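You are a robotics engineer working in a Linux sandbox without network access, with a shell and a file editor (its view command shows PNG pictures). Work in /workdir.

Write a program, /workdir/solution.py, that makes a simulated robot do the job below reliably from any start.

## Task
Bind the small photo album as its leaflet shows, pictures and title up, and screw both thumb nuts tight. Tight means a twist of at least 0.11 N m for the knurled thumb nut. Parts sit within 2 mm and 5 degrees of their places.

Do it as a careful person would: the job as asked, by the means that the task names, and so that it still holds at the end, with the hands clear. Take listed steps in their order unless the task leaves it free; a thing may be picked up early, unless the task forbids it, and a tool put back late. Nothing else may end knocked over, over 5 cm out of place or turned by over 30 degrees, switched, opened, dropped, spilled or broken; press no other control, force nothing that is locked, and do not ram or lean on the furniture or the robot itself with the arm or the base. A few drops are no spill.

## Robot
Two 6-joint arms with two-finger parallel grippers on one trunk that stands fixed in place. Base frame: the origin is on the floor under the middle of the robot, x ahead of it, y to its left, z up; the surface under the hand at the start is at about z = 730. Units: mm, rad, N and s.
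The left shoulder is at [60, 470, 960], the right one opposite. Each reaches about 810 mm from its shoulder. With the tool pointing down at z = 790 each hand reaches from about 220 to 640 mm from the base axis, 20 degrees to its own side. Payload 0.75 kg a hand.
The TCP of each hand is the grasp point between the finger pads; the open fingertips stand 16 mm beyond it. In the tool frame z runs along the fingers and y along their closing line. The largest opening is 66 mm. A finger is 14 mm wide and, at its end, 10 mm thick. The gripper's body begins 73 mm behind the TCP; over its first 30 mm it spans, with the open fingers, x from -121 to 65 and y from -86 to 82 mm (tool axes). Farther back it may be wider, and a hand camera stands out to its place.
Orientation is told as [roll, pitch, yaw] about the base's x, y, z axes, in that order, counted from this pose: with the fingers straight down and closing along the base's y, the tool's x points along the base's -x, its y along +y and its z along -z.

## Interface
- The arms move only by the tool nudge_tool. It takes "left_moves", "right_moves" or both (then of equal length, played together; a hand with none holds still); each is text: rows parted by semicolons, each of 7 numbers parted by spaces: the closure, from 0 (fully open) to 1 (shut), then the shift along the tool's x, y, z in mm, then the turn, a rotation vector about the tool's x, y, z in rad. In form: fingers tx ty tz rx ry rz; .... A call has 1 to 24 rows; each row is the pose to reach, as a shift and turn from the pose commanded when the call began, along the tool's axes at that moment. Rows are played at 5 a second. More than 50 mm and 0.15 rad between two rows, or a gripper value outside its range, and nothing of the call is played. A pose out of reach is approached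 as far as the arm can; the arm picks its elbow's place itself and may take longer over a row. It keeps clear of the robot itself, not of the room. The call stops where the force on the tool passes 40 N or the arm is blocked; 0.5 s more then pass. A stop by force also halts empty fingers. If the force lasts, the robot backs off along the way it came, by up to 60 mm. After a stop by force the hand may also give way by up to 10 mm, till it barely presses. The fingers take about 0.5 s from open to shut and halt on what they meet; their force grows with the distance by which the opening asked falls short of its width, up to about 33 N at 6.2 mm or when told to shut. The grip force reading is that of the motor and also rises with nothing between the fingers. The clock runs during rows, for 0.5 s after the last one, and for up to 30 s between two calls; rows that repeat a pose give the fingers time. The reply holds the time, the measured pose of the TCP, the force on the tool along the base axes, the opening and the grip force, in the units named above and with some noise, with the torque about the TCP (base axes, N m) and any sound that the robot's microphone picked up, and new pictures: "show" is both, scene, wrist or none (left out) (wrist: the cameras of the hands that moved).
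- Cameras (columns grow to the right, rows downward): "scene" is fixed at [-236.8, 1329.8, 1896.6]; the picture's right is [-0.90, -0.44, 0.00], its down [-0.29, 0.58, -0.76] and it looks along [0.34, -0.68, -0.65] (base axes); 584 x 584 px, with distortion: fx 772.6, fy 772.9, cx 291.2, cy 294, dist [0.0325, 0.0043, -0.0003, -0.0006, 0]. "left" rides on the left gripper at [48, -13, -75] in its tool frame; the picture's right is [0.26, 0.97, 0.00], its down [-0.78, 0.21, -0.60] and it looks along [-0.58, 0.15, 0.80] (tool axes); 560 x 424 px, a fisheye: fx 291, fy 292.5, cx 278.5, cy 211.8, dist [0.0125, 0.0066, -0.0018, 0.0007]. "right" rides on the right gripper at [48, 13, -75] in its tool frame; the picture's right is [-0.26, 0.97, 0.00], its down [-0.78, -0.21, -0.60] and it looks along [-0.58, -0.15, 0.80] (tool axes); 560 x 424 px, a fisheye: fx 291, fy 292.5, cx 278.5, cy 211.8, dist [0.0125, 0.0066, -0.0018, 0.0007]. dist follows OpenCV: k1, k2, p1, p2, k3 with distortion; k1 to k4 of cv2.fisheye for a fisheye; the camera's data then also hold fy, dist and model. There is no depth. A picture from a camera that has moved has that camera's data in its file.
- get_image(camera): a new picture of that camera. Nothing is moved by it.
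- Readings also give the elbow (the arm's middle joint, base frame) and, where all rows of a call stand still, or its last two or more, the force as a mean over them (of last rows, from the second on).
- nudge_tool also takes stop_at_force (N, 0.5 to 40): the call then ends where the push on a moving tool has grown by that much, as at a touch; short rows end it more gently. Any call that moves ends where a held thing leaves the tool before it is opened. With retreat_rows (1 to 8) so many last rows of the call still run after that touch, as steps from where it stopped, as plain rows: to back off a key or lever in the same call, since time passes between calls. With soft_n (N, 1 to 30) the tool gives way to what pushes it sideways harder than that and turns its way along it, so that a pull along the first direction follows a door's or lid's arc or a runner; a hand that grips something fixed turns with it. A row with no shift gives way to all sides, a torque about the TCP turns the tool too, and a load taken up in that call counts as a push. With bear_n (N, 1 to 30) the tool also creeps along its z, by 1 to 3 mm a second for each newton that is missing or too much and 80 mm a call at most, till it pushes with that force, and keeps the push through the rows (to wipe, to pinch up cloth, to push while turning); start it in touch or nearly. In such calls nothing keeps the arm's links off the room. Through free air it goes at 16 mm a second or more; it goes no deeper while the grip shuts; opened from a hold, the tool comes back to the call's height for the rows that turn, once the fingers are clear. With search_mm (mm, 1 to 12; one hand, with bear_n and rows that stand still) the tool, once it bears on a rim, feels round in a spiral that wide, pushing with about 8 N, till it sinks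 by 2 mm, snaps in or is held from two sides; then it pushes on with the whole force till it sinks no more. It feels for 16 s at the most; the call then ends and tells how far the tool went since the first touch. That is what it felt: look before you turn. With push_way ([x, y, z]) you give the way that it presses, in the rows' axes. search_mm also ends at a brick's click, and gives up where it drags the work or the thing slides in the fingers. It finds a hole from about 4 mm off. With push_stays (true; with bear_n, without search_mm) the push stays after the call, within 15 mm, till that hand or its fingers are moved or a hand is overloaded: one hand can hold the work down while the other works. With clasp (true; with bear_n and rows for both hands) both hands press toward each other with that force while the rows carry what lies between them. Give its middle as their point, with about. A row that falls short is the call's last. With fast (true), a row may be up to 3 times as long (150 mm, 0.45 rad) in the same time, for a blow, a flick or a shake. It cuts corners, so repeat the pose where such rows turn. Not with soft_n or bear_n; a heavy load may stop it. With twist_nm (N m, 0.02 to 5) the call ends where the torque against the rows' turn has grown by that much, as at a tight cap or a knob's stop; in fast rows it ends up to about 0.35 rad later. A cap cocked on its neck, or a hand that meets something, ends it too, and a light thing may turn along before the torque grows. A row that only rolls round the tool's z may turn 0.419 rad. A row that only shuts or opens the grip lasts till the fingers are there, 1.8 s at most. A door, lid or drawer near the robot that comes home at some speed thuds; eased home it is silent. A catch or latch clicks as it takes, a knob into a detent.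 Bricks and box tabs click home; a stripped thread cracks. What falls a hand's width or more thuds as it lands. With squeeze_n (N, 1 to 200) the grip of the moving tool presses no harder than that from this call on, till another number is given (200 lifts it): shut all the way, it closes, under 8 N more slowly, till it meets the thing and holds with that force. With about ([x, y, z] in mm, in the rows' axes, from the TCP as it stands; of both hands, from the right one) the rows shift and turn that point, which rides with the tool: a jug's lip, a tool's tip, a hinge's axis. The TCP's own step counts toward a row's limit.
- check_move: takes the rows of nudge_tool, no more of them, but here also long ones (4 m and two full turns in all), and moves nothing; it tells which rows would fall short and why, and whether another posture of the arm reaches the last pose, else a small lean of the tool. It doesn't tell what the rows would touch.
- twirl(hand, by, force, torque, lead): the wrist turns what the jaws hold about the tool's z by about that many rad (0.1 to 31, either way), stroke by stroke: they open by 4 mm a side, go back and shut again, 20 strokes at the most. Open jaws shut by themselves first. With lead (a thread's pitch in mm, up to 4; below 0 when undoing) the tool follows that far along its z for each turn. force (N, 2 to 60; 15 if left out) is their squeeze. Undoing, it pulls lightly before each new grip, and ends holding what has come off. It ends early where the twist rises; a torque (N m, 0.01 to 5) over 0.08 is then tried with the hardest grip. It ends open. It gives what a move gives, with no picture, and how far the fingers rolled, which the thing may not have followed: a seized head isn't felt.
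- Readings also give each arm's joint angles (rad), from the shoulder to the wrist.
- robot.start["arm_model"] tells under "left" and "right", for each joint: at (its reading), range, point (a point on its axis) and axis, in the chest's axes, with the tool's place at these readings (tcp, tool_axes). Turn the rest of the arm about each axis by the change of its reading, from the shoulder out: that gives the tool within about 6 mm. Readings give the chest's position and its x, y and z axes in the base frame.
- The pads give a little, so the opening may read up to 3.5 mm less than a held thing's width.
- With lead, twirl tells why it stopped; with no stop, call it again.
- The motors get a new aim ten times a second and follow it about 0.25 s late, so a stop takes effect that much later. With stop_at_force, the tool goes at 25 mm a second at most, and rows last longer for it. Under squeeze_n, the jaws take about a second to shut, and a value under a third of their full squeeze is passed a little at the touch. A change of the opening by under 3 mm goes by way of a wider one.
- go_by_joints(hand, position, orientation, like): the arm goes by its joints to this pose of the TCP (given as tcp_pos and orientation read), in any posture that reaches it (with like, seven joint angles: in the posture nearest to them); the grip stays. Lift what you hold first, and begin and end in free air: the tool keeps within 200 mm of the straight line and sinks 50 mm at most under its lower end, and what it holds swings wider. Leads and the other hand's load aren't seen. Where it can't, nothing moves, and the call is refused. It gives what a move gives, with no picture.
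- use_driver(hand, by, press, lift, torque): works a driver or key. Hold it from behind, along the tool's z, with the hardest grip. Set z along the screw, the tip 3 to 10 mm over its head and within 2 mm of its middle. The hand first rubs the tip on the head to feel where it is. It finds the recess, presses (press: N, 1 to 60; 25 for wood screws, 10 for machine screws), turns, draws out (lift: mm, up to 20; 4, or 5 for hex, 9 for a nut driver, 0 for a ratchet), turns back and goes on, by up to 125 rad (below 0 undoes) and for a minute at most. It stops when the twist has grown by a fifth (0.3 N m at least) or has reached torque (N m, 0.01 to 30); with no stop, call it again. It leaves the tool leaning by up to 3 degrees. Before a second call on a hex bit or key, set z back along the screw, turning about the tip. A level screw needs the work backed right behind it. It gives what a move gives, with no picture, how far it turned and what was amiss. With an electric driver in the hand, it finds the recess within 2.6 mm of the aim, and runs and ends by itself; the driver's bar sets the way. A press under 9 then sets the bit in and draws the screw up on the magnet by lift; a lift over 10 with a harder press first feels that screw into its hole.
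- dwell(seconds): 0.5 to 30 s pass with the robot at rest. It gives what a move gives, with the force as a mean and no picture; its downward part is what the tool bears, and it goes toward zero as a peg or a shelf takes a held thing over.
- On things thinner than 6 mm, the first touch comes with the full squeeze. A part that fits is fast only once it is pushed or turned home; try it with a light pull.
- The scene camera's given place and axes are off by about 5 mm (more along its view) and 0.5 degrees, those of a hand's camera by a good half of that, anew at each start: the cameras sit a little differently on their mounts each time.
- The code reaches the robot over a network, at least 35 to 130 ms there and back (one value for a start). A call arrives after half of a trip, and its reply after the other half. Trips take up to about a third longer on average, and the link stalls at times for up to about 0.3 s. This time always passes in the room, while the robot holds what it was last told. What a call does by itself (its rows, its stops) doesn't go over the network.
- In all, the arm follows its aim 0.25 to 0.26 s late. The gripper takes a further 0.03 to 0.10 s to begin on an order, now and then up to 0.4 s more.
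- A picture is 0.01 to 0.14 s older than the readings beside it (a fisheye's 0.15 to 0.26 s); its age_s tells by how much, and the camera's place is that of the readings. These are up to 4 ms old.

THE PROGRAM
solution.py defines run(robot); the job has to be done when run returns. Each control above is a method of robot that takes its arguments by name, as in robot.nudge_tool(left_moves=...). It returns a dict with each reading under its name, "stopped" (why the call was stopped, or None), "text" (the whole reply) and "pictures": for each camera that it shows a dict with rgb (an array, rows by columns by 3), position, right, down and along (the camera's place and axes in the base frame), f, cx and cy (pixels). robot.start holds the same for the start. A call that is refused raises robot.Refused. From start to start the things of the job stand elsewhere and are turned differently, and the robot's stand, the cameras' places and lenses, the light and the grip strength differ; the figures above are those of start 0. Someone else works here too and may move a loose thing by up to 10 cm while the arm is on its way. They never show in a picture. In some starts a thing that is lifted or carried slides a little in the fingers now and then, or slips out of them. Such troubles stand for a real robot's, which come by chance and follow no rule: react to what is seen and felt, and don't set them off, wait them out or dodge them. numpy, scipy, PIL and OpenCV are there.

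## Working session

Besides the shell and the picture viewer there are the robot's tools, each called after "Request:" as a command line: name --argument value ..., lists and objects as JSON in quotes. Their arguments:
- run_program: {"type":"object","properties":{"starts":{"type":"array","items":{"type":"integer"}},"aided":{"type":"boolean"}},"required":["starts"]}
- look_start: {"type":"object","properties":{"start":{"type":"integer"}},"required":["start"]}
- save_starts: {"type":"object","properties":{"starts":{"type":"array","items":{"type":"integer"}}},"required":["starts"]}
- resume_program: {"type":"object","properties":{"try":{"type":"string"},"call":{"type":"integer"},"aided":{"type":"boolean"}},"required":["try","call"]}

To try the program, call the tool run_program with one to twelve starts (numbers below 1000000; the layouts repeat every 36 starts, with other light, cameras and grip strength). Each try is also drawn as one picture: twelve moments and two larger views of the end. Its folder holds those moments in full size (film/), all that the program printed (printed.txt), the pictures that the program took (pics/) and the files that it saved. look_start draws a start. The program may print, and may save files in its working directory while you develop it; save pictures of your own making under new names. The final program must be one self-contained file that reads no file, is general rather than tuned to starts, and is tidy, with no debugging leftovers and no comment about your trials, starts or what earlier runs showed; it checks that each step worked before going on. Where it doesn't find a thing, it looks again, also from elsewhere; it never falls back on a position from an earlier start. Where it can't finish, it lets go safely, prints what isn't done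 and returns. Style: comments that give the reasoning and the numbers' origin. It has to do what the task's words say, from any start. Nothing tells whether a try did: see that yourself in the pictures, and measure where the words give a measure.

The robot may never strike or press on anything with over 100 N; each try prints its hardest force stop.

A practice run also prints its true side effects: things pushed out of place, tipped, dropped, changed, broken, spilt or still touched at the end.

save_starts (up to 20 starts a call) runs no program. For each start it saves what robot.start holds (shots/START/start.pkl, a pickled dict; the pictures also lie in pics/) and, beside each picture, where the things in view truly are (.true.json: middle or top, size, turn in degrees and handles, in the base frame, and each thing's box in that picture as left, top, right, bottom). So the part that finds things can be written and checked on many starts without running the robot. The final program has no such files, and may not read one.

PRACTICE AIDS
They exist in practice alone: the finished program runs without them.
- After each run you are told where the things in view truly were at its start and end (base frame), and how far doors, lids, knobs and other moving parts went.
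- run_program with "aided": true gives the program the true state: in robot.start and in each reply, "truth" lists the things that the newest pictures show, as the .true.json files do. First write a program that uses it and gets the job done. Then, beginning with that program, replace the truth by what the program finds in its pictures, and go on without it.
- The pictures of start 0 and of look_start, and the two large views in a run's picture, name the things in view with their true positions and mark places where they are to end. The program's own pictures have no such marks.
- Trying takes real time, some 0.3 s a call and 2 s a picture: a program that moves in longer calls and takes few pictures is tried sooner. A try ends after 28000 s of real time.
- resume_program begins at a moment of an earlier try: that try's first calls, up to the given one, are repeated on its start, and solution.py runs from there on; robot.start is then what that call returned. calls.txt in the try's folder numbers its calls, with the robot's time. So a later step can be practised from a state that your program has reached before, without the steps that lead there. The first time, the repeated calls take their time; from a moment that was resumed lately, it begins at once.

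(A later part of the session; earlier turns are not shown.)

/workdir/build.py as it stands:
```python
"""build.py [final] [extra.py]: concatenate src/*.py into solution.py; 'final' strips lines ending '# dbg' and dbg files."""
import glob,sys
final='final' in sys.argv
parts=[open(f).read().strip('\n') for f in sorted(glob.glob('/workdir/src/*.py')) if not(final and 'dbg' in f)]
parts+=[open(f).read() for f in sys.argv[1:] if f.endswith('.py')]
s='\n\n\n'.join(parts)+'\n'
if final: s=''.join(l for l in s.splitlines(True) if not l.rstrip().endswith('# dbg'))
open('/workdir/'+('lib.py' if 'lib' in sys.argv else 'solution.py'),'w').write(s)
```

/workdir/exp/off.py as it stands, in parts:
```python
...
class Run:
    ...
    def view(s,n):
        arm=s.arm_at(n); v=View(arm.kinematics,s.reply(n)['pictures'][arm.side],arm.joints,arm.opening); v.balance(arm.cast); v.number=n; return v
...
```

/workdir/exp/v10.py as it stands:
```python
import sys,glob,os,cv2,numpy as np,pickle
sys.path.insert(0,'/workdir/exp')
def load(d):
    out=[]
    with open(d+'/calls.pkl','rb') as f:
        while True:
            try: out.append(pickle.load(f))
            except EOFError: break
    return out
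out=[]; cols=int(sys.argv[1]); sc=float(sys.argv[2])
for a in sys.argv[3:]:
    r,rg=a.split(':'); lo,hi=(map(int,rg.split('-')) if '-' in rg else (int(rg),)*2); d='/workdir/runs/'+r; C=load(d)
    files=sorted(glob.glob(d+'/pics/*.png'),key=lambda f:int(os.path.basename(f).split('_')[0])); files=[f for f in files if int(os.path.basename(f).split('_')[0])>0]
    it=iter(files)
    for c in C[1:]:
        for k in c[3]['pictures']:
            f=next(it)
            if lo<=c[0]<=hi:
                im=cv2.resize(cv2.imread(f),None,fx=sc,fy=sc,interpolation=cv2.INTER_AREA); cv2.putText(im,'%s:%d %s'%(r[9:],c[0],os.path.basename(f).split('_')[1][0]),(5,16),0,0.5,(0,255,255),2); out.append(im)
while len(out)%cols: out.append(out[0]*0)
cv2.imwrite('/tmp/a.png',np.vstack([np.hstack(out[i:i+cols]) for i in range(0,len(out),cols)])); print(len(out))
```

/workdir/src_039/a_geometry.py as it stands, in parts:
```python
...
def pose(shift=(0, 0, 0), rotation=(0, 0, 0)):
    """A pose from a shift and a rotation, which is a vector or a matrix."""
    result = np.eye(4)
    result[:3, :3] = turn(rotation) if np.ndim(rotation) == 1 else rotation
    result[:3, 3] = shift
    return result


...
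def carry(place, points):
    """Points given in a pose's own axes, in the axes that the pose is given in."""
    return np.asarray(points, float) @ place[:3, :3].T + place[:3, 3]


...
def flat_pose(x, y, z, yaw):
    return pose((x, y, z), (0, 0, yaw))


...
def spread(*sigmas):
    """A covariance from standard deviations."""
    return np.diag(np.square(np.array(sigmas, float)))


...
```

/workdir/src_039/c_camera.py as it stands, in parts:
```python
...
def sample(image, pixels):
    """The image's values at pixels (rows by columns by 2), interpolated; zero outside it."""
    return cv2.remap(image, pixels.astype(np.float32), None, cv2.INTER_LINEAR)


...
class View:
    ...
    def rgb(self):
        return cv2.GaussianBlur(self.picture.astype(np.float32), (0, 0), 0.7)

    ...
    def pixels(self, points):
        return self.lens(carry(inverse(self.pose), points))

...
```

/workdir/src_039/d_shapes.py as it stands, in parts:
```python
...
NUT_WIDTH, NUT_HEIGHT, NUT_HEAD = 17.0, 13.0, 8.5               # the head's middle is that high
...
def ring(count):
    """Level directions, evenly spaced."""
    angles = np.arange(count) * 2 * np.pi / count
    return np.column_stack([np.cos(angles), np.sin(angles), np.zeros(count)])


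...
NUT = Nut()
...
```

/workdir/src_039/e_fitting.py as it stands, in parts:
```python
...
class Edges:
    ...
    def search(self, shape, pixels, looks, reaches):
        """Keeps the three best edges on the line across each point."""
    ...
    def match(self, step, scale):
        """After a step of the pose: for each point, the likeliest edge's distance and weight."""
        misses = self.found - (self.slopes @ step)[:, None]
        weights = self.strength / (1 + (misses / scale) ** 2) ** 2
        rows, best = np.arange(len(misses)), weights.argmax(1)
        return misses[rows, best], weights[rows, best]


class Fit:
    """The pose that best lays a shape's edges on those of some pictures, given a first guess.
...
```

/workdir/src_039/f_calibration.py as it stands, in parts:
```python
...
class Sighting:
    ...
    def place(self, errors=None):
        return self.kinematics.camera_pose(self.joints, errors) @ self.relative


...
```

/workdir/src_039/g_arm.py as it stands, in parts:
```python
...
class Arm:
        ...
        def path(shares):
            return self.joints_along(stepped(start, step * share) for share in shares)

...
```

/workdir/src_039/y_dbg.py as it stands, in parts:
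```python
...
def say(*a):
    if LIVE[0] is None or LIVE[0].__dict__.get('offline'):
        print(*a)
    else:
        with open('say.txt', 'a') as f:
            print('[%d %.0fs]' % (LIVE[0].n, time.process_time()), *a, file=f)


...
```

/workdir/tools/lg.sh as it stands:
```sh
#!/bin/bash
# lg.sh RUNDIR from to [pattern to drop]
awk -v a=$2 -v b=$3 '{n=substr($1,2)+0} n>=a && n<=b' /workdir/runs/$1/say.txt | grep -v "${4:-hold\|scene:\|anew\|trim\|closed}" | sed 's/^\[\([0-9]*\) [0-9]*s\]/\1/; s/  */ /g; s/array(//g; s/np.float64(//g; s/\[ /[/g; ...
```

View /tmp/a.png

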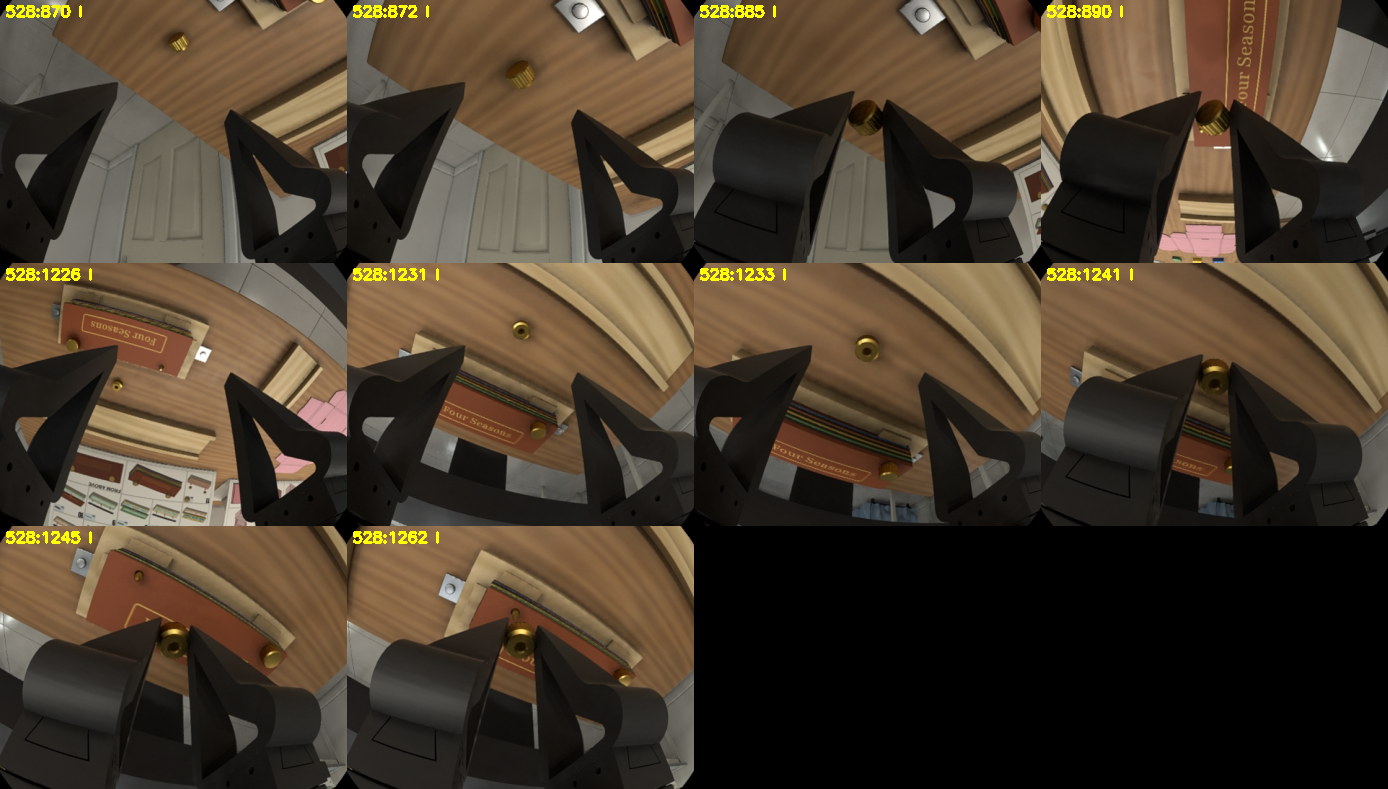

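```bash
cd /workdir && sed -n 86,107p src/d_shapes.py && grep -n "def fit_nut" -B1 -A32 src/e_fitting.py && grep -n "def believable" -A8 src/e_fitting.py && grep -n "def colour" -A22 src/c_camera.py && grep -n "def balance" -A14 src/c_camera.py && W=200 tools/lg.sh 039_start528 839 905 'trim' | cut -c1-150
```

```text
class Nut(Shape):
    """A thumb nut is round and may lie any way up, so its edges are those of its silhouette."""

    RIMS = np.vstack([ring(48) * radius + (0, 0, height) for radius, height in NUT_RIMS])

    def __init__(self):
        super().__init__("thumb nut", "brass", NUT_WIDTH, NUT_HEIGHT,
                         [[0, 0, 0, 0, 0, HUE, 0]] * 32, 0.0, NUT_WIDTH)
        self.holes, self.core = np.zeros((1, 3)), ring(6) * 3 + (0, 0, NUT_HEAD)

    def edges_from(self, eye):
        sight = unit(np.array([0, 0, NUT_HEAD]) - eye)
        outward = ring(len(self.looks)) @ np.linalg.svd(sight[None])[2][::-1]
        rays = self.RIMS - eye
        points = self.RIMS[np.argmax(rays @ outward.T / (rays @ sight)[:, None], 0)]
        return points, outward, np.cross(sight, outward), np.ones(len(points), bool)

    def top(self, step=4.0, margin=0.0):
        layers = np.vstack([patch(*[NUT_WIDTH + 2 * margin] * 2, z, step)
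                            for z in np.linspace(4, NUT_HEIGHT, int(9 / step) + 2)])
        return layers[np.hypot(*layers[:, :2].T) <= NUT_WIDTH / 2 + margin]

230-
231:def fit_nut(views, guess):
232-    """Tries a nut upright, on its side and on its head; upright wins unless it fits worse."""
233-    middle = carry(guess, (0, 0, NUT_HEAD))
234-    ways = [(0, 0), (0, np.pi)] + [(yaw, np.pi / 2) for yaw in np.arange(8) * np.pi / 4]
235-    fits = [Fit(NUT, views, flat_pose(*middle, yaw) @ pose(rotation=(0, tip, 0))
236-                @ pose((0, 0, -NUT_HEAD)), spread(4, 4, 4, 0.12, 0.12, 0.01)) for yaw, tip in ways]
237-    return max(fits, key=lambda fit: fit.support * (1.1 if fit is fits[0] else 1))
219:def believable(fit):
220-    """Whether enough of a shape's edges were found, and those that tell it from look-alikes."""
221-    shape = fit.shape
222-    support, share = {NUT: (8, 0.35), SPACER_STRIP: (25, 0.25)}.get(shape, (25, 0.35))
223-    if fit.support < support or fit.share < share:
224-        return False
225-    if shape.is_page or shape is FRONT_COVER:
226-        share, count = fit.share_of(shape.looks != OUTLINE)
227-        return share > 0.3 and count >= 10
17:def colour_table():
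18-    """For each material, its likelihood over colours from -1.28 to 1.27 by 0.01."""
19-    span = np.arange(-128, 128) / 100
20-    chroma, likes = grid(span, span)[..., :2], {}
21-    for name, (pale, deep) in COLOURS.items():
22-        way = np.subtract(deep, pale)
23-        off = chroma - pale - np.clip((chroma - pale) @ way / (way @ way), 0, 1)[..., None] * way
24-        likes[name] = (1 + (off ** 2).sum(2) / 0.07 ** 2) ** -4
25-    total = sum(likes.values()) + 0.01
26-    table = {name: like / total for name, like in likes.items()}
27-    table["bare"] = table["table"] + table["pine"] + table["pink"]
28-    # In shade the yellow page comes close to brass, and polished brass close to yellow.
29-    table["yellow"], table["brass"] = (table["yellow"] + table["brass"] / 2,
30-                                       table["brass"] + table["knurl"] + table["yellow"] / 2)
31-    return {name: np.float32(like) for name, like in table.items()}
32-
33-
34-COLOUR_TABLE = colour_table()
35-
36-
37-def finger_outline(opening, side):
38-    """The tip's two corners and the edges that run up from them, in the tool's axes.
39-
--
123:    def colour(self, name):
124-        """For each pixel, how likely it is to show this material."""
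125-        like = COLOUR_TABLE[name].take(self.chroma)
126-        if name == "grey":
127-            like *= np.clip((1.0 - self.rgb[..., 1] / self.level) / 0.25, 0, 1)
128-        if name == "brass":     # a lamp's reflection in it is overexposed
129-            red, green, blue = cv2.split(self.picture)
130-            like[(red > 245) & (green > 215) & (blue < 225)] = 1
131-        return like
132-
133-
134:def colour_cast(views):
135-    """A camera's colour cast: how far the commonest wood-like colour is from the table's."""
136-    chroma = np.vstack([chroma_of(view.rgb)[::4, ::4][view.clear[::4, ::4] > 0] for view in views])
137-    middle = TABLE_COLOUR
138-    for radius in (0.2, 0.15, 0.1, 0.07, 0.07, 0.07):
139-        middle = chroma[np.linalg.norm(chroma - middle, axis=1) < radius].mean(0)
140-    return middle - TABLE_COLOUR
141-
142-
143-def calibrate_mount(views):
144-    """Finds the camera's place on the tool from the open fingers' outline.
145-
146-    The fingers stay put in the pictures while the room changes, so the pictures' mean shows them
147-    dark on an even ground. Returns the mount's six errors and their information matrix.
148-    """
149-    view, kinematics = views[0], views[0].kinematics
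150-    mean = cv2.GaussianBlur(np.mean([v.picture.mean(2) for v in views], 0), (0, 0), 0.7)
151-    points, along = [], []
152-    for side in (1, -1):
153-        near, up_near, far, up_far = finger_outline(FULL_OPENING, side)
154-        for start, way, steps in ((far, up_far, np.linspace(3, 22, 14)),
155-                                  (near, up_near, np.linspace(3, 22, 14)),
156-                                  (near, far - near, (0.3, 0.5, 0.7))):
112:    def balance(self, cast):
113-        """Takes the camera's colour cast out, and gauges the exposure by the wood in view."""
114-        rgb = self.rgb
115-        steps = np.uint16(np.clip((chroma_of(rgb) - np.float32(cast)) * 100 + 128.5, 0, 255))
116-        self.chroma = steps[..., 0] + 256 * steps[..., 1]       # an index into the colour table
117-        light, clear = rgb @ np.full(3, 1 / 3, np.float32), self.clear > 0
118-        wood = np.r_[light[clear & (self.colour("table") > 0.6)],
119-                     light[clear & (self.colour("pine") > 0.6)] / 1.3]
120-        self.level = np.median(wood) if len(wood) > 2000 else 100.0
121-
122-    @functools.lru_cache(maxsize=16)
123-    def colour(self, name):
124-        """For each pixel, how likely it is to show this material."""
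125-        like = COLOUR_TABLE[name].take(self.chroma)
126-        if name == "grey":
839 PLAN Grasp thumb nut right cost 24.1 at [308.5 -122.8 738.7 -0.3 89. -124.2] n53 off 5 tilt 10 ask 0 lift 0.0 
845 anew Grasp thumb nut right cost 24.0 at [308.5 -122.2 740. -0.4 88.9 -123.7] n42 off 5 tilt 10 ask -0 lift 0.0 
850 down [-0.1 0.2 -1. 0.4 -0.7 -1.4]
852 closed 16.2 [-0.3 -0.8 -0.8 0.6 -0.8 -1.4]
854 hold [-1.4 -0.3 0.4 0. -0. -0.] n11 0.66 16.2
854 lay down [352. -76. 730. 0. -0. 165.]
865 PLAN Grasp thumb nut left cost 0.8 at [352. -76. 730. 0. -0. 165.] n42 off -1 tilt 15 ask 0 lift 0.0 direct
872 anew Grasp thumb nut left cost 0.5 at [348.6 -73.9 732.8 8.2 7.5 165.1] n46 off -0 tilt 15 ask 1 lift 0.0 direct
881 down [1.3 0.2 0.5 0.1 0.5 -0.1]
883 closed 18.2 [1.7 -0. 0.2 0.2 0.6 -0.1]
885 hold [-1.1 -0.3 0.4 0.1 0. -0.] n11 0.48 18.2
885 hold [-0.9 -0.3 0.8 0.1 0.1 -0.] n11 0.48 18.2
890 hold [-0. 0.2 -0.2 -0.1 0. 0.] n14 0.58 18.2
894 gauge 2.3
902 over [-0.1 -0. 5.7 -0.1 -0.1 0.3]
905 in [2.6 1.7 1.7 0.2 -0.6 0.1]
```

```bash
cd /workdir && W=200 tools/lg.sh 039_start524 620 690 'trim\|scene\|truth' | cut -c1-130; W=200 tools/lg.sh 039_start524 1070 1180 'trim\|scene\|truth' | cut -c1-110 | tail -32; W=200 tools/lg.sh 039_start524 1526 1560 'trim\|scene\|truth' | cut -c1-130; python exp/v10.py 4 0.62 039_start524:650-690 039_start524:1143-1160 039_start524:1527-1547 >/dev/null 2>&1
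```

```text
620 pull [115.3 -19.7 1.6 133.9] 2 0 F 7 [7. 1. -2.] 56.9 16.3
623 pull [118.9 -22. 1. 133.9] 2 0 F 7 [6. 2. -3.] 56.9 16.3
626 pull [121.9 -23.9 2. 134.] 1 0 F 7 [7. 1. -1.] 56.9 16.3
628 pull [122.2 -24.1 1.6 134.1] 0 0 F 6 [6. -0. -1.] 56.9 16.3
630 pull [122.8 -23.1 2.8 134.1] 0 1 F 6 [6. -0. -1.] 56.9 16.7
632 pull [124.4 -23.2 0.7 134.1] 0 2 F 6 [6. 1. 1.] 57.0 16.8
635 pull [126.3 -23.7 0.4 134.1] 0 3 F 6 [6. -0. 3.] 57.0 16.6
637 pull [127.1 -23.7 0.2 134.1] 0 3 F 6 [6. -1. -0.] 56.9 16.5
639 pull [128.1 -24.6 -1.4 134.1] 0 3 F 6 [7. -0. -0.] 56.9 16.7
641 pull [129. -24.1 1. 134.2] 0 4 F 6 [6. -0. -1.] 57.0 16.2
643 pull [129.3 -24.1 -0.6 134.2] 0 5 F 6 [7. 0. -2.] 57.0 16.2
645 pull [130. -24.4 0.2 134.2] 0 5 F 6 [5. 0. -1.] 57.0 16.2
647 pull [130.4 -24.2 1.3 134.4] 0 5 F 6 [7. -0. 2.] 56.6 16.2
649 pull [135.3 -22.9 2.5 134.2] 0 10 F 8 [7. 0. 0.] 54.4 16.6
652 pull [155.5 -23.1 3.5 135.2] 0 24 F 8 [3. 0. -0.] 7.2 10.9
658 ! nudge_tool stopped in row 20 (right hand): the held thing left the tool
669 lay down [548.7 161. 759.8 0. -0. 3.]
688 PLAN Grasp yellow page left cost 0.7 at [591.9 152.3 742.7 1.3 3. 7.8] n124 off 35 tilt 7 ask -0 lift 0.0 direct
1070 taken blue page [0.7 0.1 1.1 -0. -0. 0.1] 56.8 27.1
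1073 pull [108.8 -5.9 -0.4 154.8] 34 0 F 16 [17. 1. 0.] 56.8 14.2
1075 pull [109.2 -5.5 -0.4 154.9] 29 0 F 16 [17. 1. 0.] 56.8 14.3
1077 pull [109.5 -5.1 -0.3 155.] 27 0 F 16 [16. 1. 0.] 56.8 14.5
1079 pull [109.9 -5. -0.6 155.1] 26 0 F 16 [17. 1. -0.] 56.8 14.5
1081 pull [111.6 -5.3 -0.6 155.] 22 0 F 16 [16. 1. -2.] 56.8 14.5
1083 pull [125.3 -7.7 1.3 154.5] 4 0 F 16 [13. 1. -2.] 56.8 14.9
1086 pull [140.1 -10.6 1.2 154.1] 0 1 F 16 [14. 1. -1.] 56.8 15.9
1089 pull [151.9 -13.4 1.2 154.4] 0 3 F 14 [13. 0. 0.] 56.8 15.7
1092 pull [154.7 -15.6 0.9 154.3] 0 2 F 13 [13. 1. 2.] 56.8 15.4
1094 pull [154.5 -16.5 0.7 154.7] 0 1 F 12 [13. 1. 2.] 56.8 15.3
1096 pull [154.8 -16.2 -0.4 155.1] 0 2 F 12 [12. 1. 2.] 56.8 15.2
1098 pull [154.6 -16.4 -1.2 155.] 0 2 F 12 [12. 1. -0.] 56.8 15.2
1101 pull [154.8 -16.5 -1. 155.] 0 2 F 12 [13. -0. -0.] 56.8 15.2
1103 pull [154.9 -16.3 -1.2 155.1] 0 2 F 14 [13. -0. -0.] 56.8 15.2
1110 parting [353.3 78. 900.7 -90. -30. -0.] [154.9 -16.3 -0.6 0.2 -0.1 154.6] way [0.71 -0.71 0.] 4 H [18. 0.
1112 hold [1.5 0.3 0.1 0.9 0.8 -0.4] n88 0.58 57.0
1122 taken spacer [-1.6 -0.6 0.4 0.4 -0.1 0.8] 15.2 27.0
1129 taken blue page [1.9 4.3 -0.9 -0.8 0.2 -0.5] 56.1 27.1
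1132 pull [155.3 -28.5 -3.9 155.6] 17 0 F 12 [7. -6. 0.] 56.4 13.8
1135 pull [155.9 -30.5 -4.3 155.6] 16 0 F 12 [8. -8. -0.] 56.4 13.8
1137 pull [155.9 -32.6 -4.3 155.2] 15 0 F 12 [8. -8. -1.] 56.7 13.9
1139 pull [157.2 -37.4 -4.2 154.2] 9 0 F 12 [8. -7. 0.] 57.2 13.9
1141 pull [160.1 -35.3 -4.3 155.1] 2 0 F 12 [6. -9. 1.] 39.3 14.7
1143 pull [160.1 -34.9 -5.8 155.3] 2 0 F 11 [8. -7. 1.] 39.3 14.8
1145 pull [163.1 -44.6 -4.5 157.7] 0 2 F 11 [6. -4. -0.] 7.7 3.2
1151 ! nudge_tool stopped in row 19 (right hand): the arm was blocked
1159 lay down [566.7 -173.2 751.8 0. -0. -12.]
1180 PLAN Grasp spacer right cost 0.5 at [499.5 -147.2 745.9 -1.9 -0.9 163.4] n156 off 25 tilt -9 ask 2 lift 2
1526 taken blue page [-0.8 -0.4 -1.3 0.3 -0.2 -0.3] 56.8 26.6
1529 pull [172.7 21.6 6.9 -9.2] 0 21 F 16 [0. 2. -1.] 57.3 14.0
1532 pull [234.7 53.3 8.4 -10.9] 0 86 F 16 [0. 0. -1.] 57.2 14.0
1540 hold [-0. -0.3 -1.3 -0. -3.7 -0.] n30 0.42 14.0
1540 hold [-40.2 -0.3 -3.9 -0. -3.7 -0.] n60 0.63 14.0
1545 hold [9.5 1.2 1.3 0.8 -1.8 2.] n69 0.69 57.2
1548 lay down False
1548 SETBACK the right hand can't reach [610. -173. 875.] 
1550 lay down False
```

View /tmp/a.png

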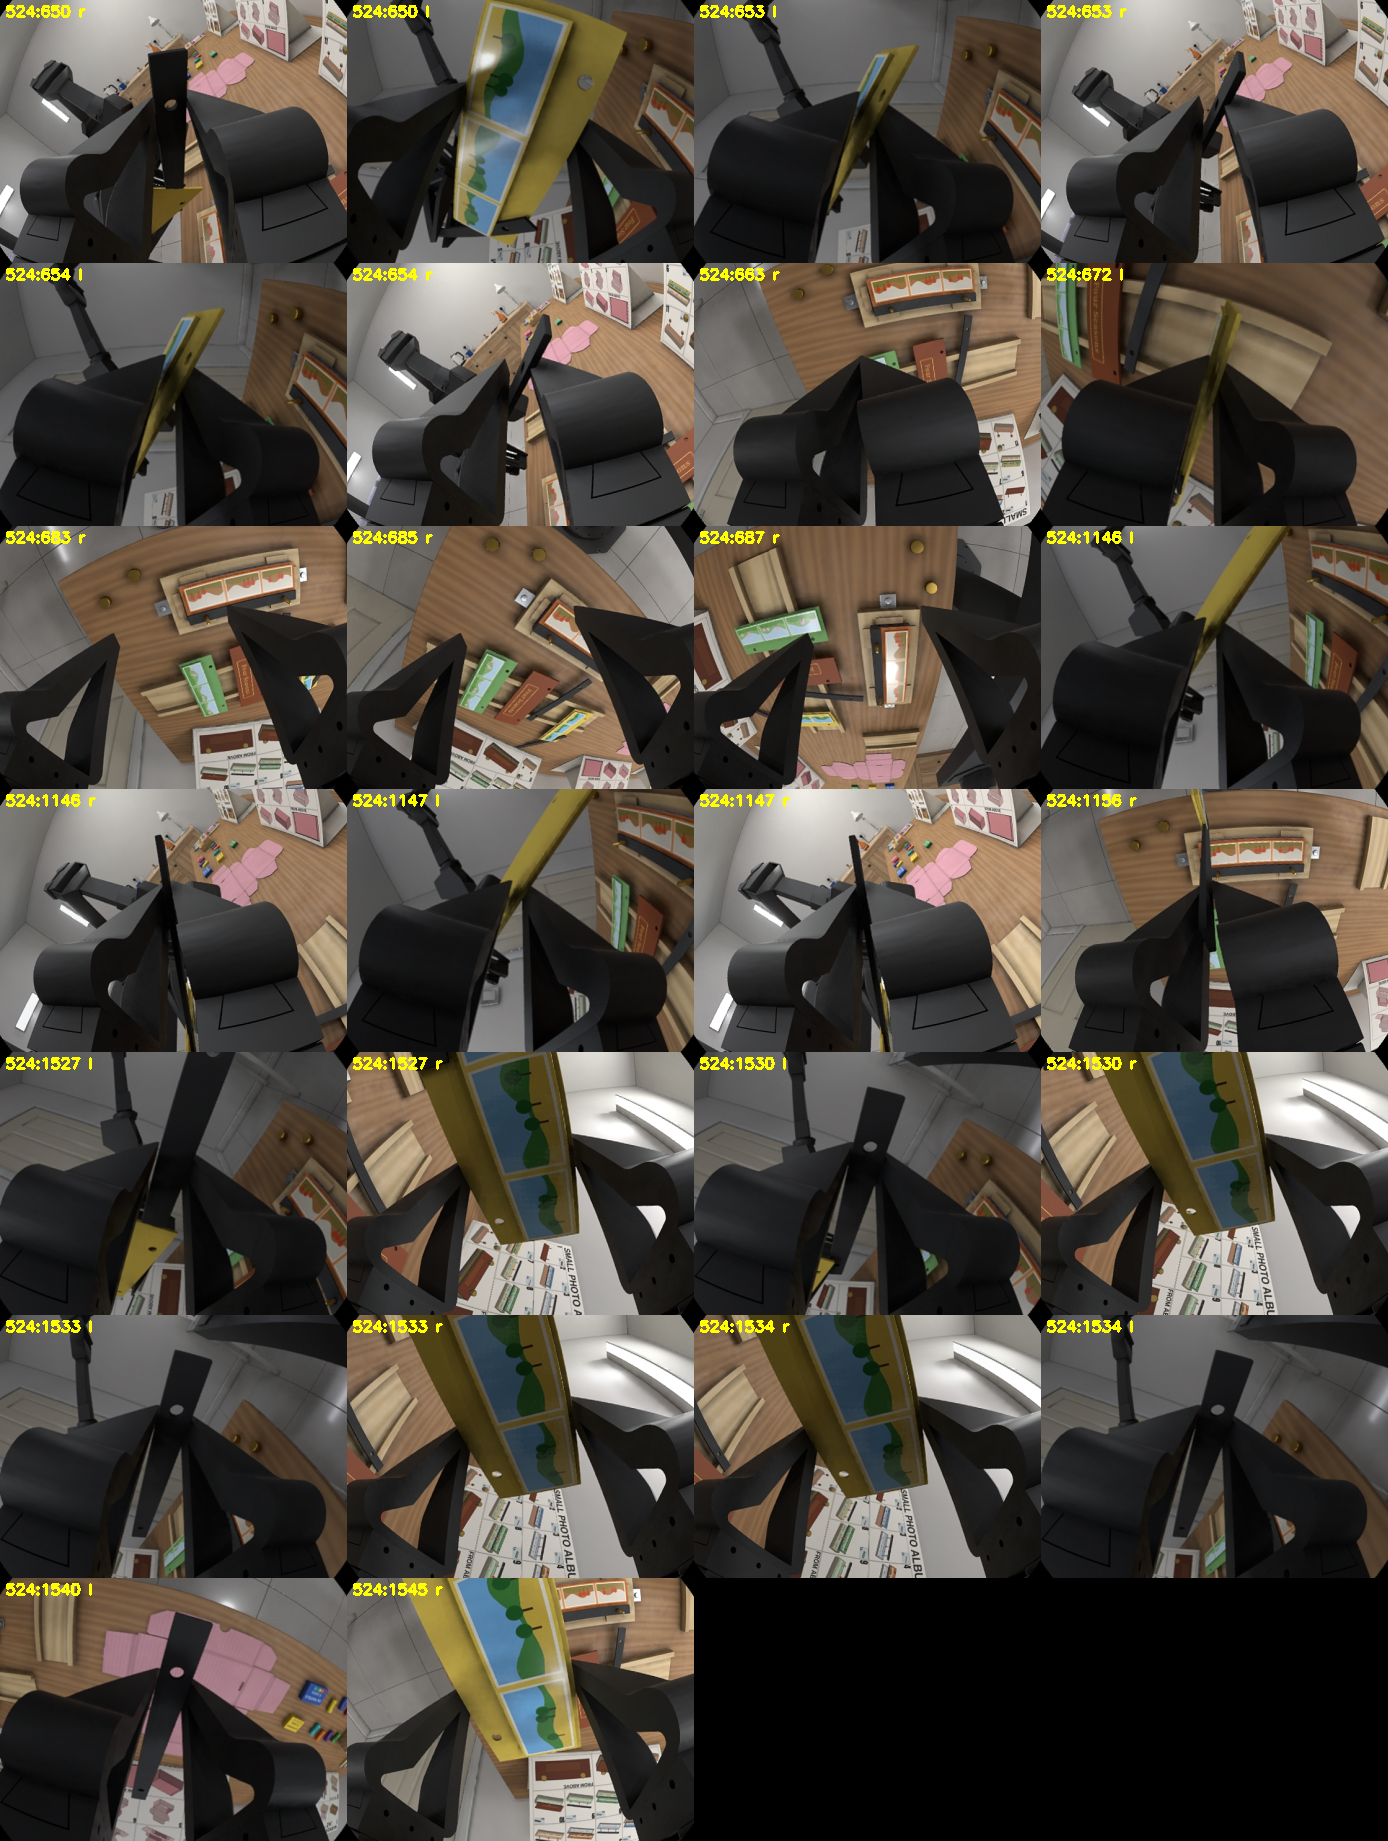

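```bash
cd /workdir && python build.py lib && cat > exp/n9.py <<'EOF'
import sys,re; sys.path.insert(0,'/workdir/exp')
from off import *
def ratio(view, place):
    top = place[:3,3] + place[:3,2]*NUT_HEIGHT/2 + (0,0,NUT_HEIGHT/2)
    px=[view.pixels(top+ring(8)*r).reshape(1,-1,2) for r in (1.0,4.2)]
    light=np.float32(view.rgb[...,0])
    a,b=(np.median(sample(light,p)) for p in px)
    return round(float(a/b),2), int(sample(view.clear,px[1]).min()>0), int(np.linalg.norm(view.pose[:3,3]-top))
for name in sys.argv[1:]:
    R=Run(name); pics=sorted(R.file)
    for l in open(R.d+'/say.txt'):
        m=re.match(r'\[(\d+) .*anew Grasp thumb nut.* at \[(.*?)\]',l)
        if not m: continue
        n=int(m[1]); p=list(map(float,m[2].split())); V=[R.view(k) for k in pics if k<=n][-2:] if 0 else [R.view(k) for k in [k for k in pics if k<=n][-2:]]
        g=flat_pose(p[0],p[1],min(p[2],772) if abs(p[4])<45 else 730,0)
        middle=carry(g,(0,0,NUT_HEAD))
        ways = [(0, 0), (0, np.pi)] + [(yaw, np.pi / 2) for yaw in np.arange(8) * np.pi / 4]
        fits = [Fit(NUT, V, flat_pose(*middle, yaw) @ pose(rotation=(0, tip, 0)) @ pose((0, 0, -NUT_HEAD)), spread(4, 4, 4, 0.12, 0.12, 0.01)) for yaw, tip in ways]
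        print(name,n,p[:5],[int(f.support) for f in fits[:2]],int(max(f.support for f in fits[2:])),[ratio(v,fits[0].pose) for v in V])
EOF
cd exp; (timeout 200 python n9.py 039_start528 > /tmp/n1.txt 2>&1 &) ; timeout 200 python n9.py 038_start457 038_start453 038_start433 038_start449 2>&1 | tail -30; sleep 5; cat /tmp/n1.txt; cd ..; python - <<'EOF'
import re,glob,collections
c=collections.Counter()
for f in glob.glob('/workdir/runs/03[4-9]_start*/say.txt'):
    nut=False
    for l in open(f):
        if 'anew' in l: nut='thumb' in l
        m=re.search(r'closed ([\d.]+)',l)
        if m and nut: c[round(float(m[1])*2)/2]+=1
print(sorted(c.items()))
EOF
```

```text
/workdir/exp/n9.py:8: RuntimeWarning: invalid value encountered in scalar divide
  return round(float(a/b),2), int(sample(view.clear,px[1]).min()>0), int(np.linalg.norm(view.pose[:3,3]-top))
038_start457 154 [354.3, -106.6, 740.2, -5.5, -10.6] [45, 47] 46 [(1.0, 1, 174), (0.96, 1, 123)]
038_start457 703 [375.4, -40.6, 731.9, -1.1, -2.8] [49, 49] 46 [(0.99, 1, 174), (1.1, 1, 121)]
038_start457 832 [391.5, -162.1, 731.6, -2.3, -1.0] [50, 50] 48 [(1.02, 1, 168), (1.02, 1, 119)]
038_start457 861 [376.6, 34.2, 731.3, 0.9, 0.0] [60, 60] 51 [(1.0, 1, 177), (0.99, 1, 126)]
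038_start453 1185 [357.2, -70.2, 729.9, -1.2, 0.0] [56, 56] 51 [(1.01, 1, 184), (0.99, 1, 130)]
038_start453 1329 [347.3, 89.2, 731.5, 1.1, 1.5] [51, 51] 49 [(1.01, 1, 179), (1.07, 1, 126)]
038_start453 1357 [348.5, 89.8, 729.9, -0.9, -1.1] [43, 43] 43 [(1.04, 1, 179), (1.04, 1, 128)]
038_start433 729 [422.3, -120.1, 730.9, -0.2, -0.9] [58, 58] 49 [(0.97, 1, 183), (0.99, 1, 129)]
038_start433 865 [336.9, -234.5, 729.1, -1.9, 0.4] [58, 58] 46 [(0.98, 1, 179), (1.05, 1, 127)]
038_start449 256 [321.1, -89.2, 738.9, -2.8, 9.7] [44, 44] 45 [(1.02, 1, 191), (1.02, 1, 140)]
038_start449 692 [226.8, -44.9, 731.4, 1.9, -1.8] [60, 60] 52 [(1.01, 1, 180), (0.97, 1, 129)]
038_start449 845 [356.3, 15.4, 736.9, 179.4, 75.4] [55, 55] 49 [(0.97, 1, 183), (1.02, 1, 129)]
038_start449 873 [331.9, -70.1, 727.3, 4.0, 2.7] [42, 43] 48 [(1.11, 1, 189), (0.96, 1, 138)]
038_start449 974 [300.4, 146.2, 775.9, 3.2, 85.2] [2, 4] 6 [(1.01, 1, 141), (nan, 0, 185)]
038_start449 1001 [364.6, 91.9, 728.4, 1.9, -6.1] [43, 42] 49 [(1.03, 1, 185), (1.02, 1, 133)]
038_start449 1061 [374.9, 171.3, 728.2, 1.2, 3.8] [52, 53] 49 [(0.16, 1, 187), (0.18, 1, 134)]
038_start449 1138 [388.1, 148.1, 729.6, -1.7, -3.0] [35, 35] 37 [(1.19, 1, 188), (1.21, 1, 134)]
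038_start449 1190 [362.7, 111.6, 728.0, -8.2, -0.2] [37, 38] 41 [(1.06, 1, 187), (1.07, 1, 136)]
038_start449 1250 [378.5, 216.9, 728.6, 1.1, 1.8] [51, 50] 48 [(0.29, 1, 181), (0.19, 1, 132)]
038_start449 1307 [310.1, 140.5, 768.3, -4.5, -4.8] [47, 47] 47 [(0.94, 1, 185), (1.02, 1, 133)]
038_start449 1415 [290.7, 323.9, 735.7, 1.7, 84.0] [34, 36] 42 [(1.08, 1, 202), (0.97, 1, 149)]
038_start449 1483 [280.6, 315.3, 740.2, 178.7, 84.9] [34, 33] 39 [(1.07, 1, 169), (1.11, 1, 126)]
/workdir/exp/n9.py:8: RuntimeWarning: invalid value encountered in scalar divide
  return round(float(a/b),2), int(sample(view.clear,px[1]).min()>0), int(np.linalg.norm(view.pose[:3,3]-top))
039_start528 699 [636.7, -108.1, 730.0, -0.3, -1.2] [0, 0] 0 [(nan, 0, 355), (nan, 0, 331)]
039_start528 707 [635.9, -109.0, 732.3, -0.5, 0.1] [0, 0] 0 [(0.99, 1, 160), (1.01, 1, 119)]
039_start528 845 [308.5, -122.2, 740.0, -0.4, 88.9] [0, 0] 0 [(0.96, 1, 181), (0.94, 1, 132)]
039_start528 872 [348.6, -73.9, 732.8, 8.2, 7.5] [0, 0] 0 [(1.0, 1, 169), (1.06, 1, 120)]
039_start528 939 [366.5, 146.1, 770.4, 4.6, 2.3] [1, 1] 2 [(1.0, 1, 183), (0.98, 1, 129)]
039_start528 1116 [436.8, 25.9, 730.9, -2.6, 2.4] [0, 0] 0 [(0.52, 1, 173), (1.02, 1, 123)]
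039_start528 1233 [437.8, 105.0, 729.6, 1.3, 0.6] [0, 0] 2 [(0.96, 1, 179), (1.05, 1, 128)]
039_start528 1366 [436.2, 103.8, 729.7, -1.9, -0.6] [0, 0] 1 [(1.09, 1, 178), (1.21, 1, 127)]
039_start528 1486 [435.3, 105.1, 729.7, -1.2, -2.1] [0, 0] 0 [(1.02, 1, 180), (1.02, 1, 128)]
[(0.0, 2), (12.5, 1), (16.0, 20), (16.5, 90), (17.0, 48), (17.5, 1), (18.0, 2)]
```

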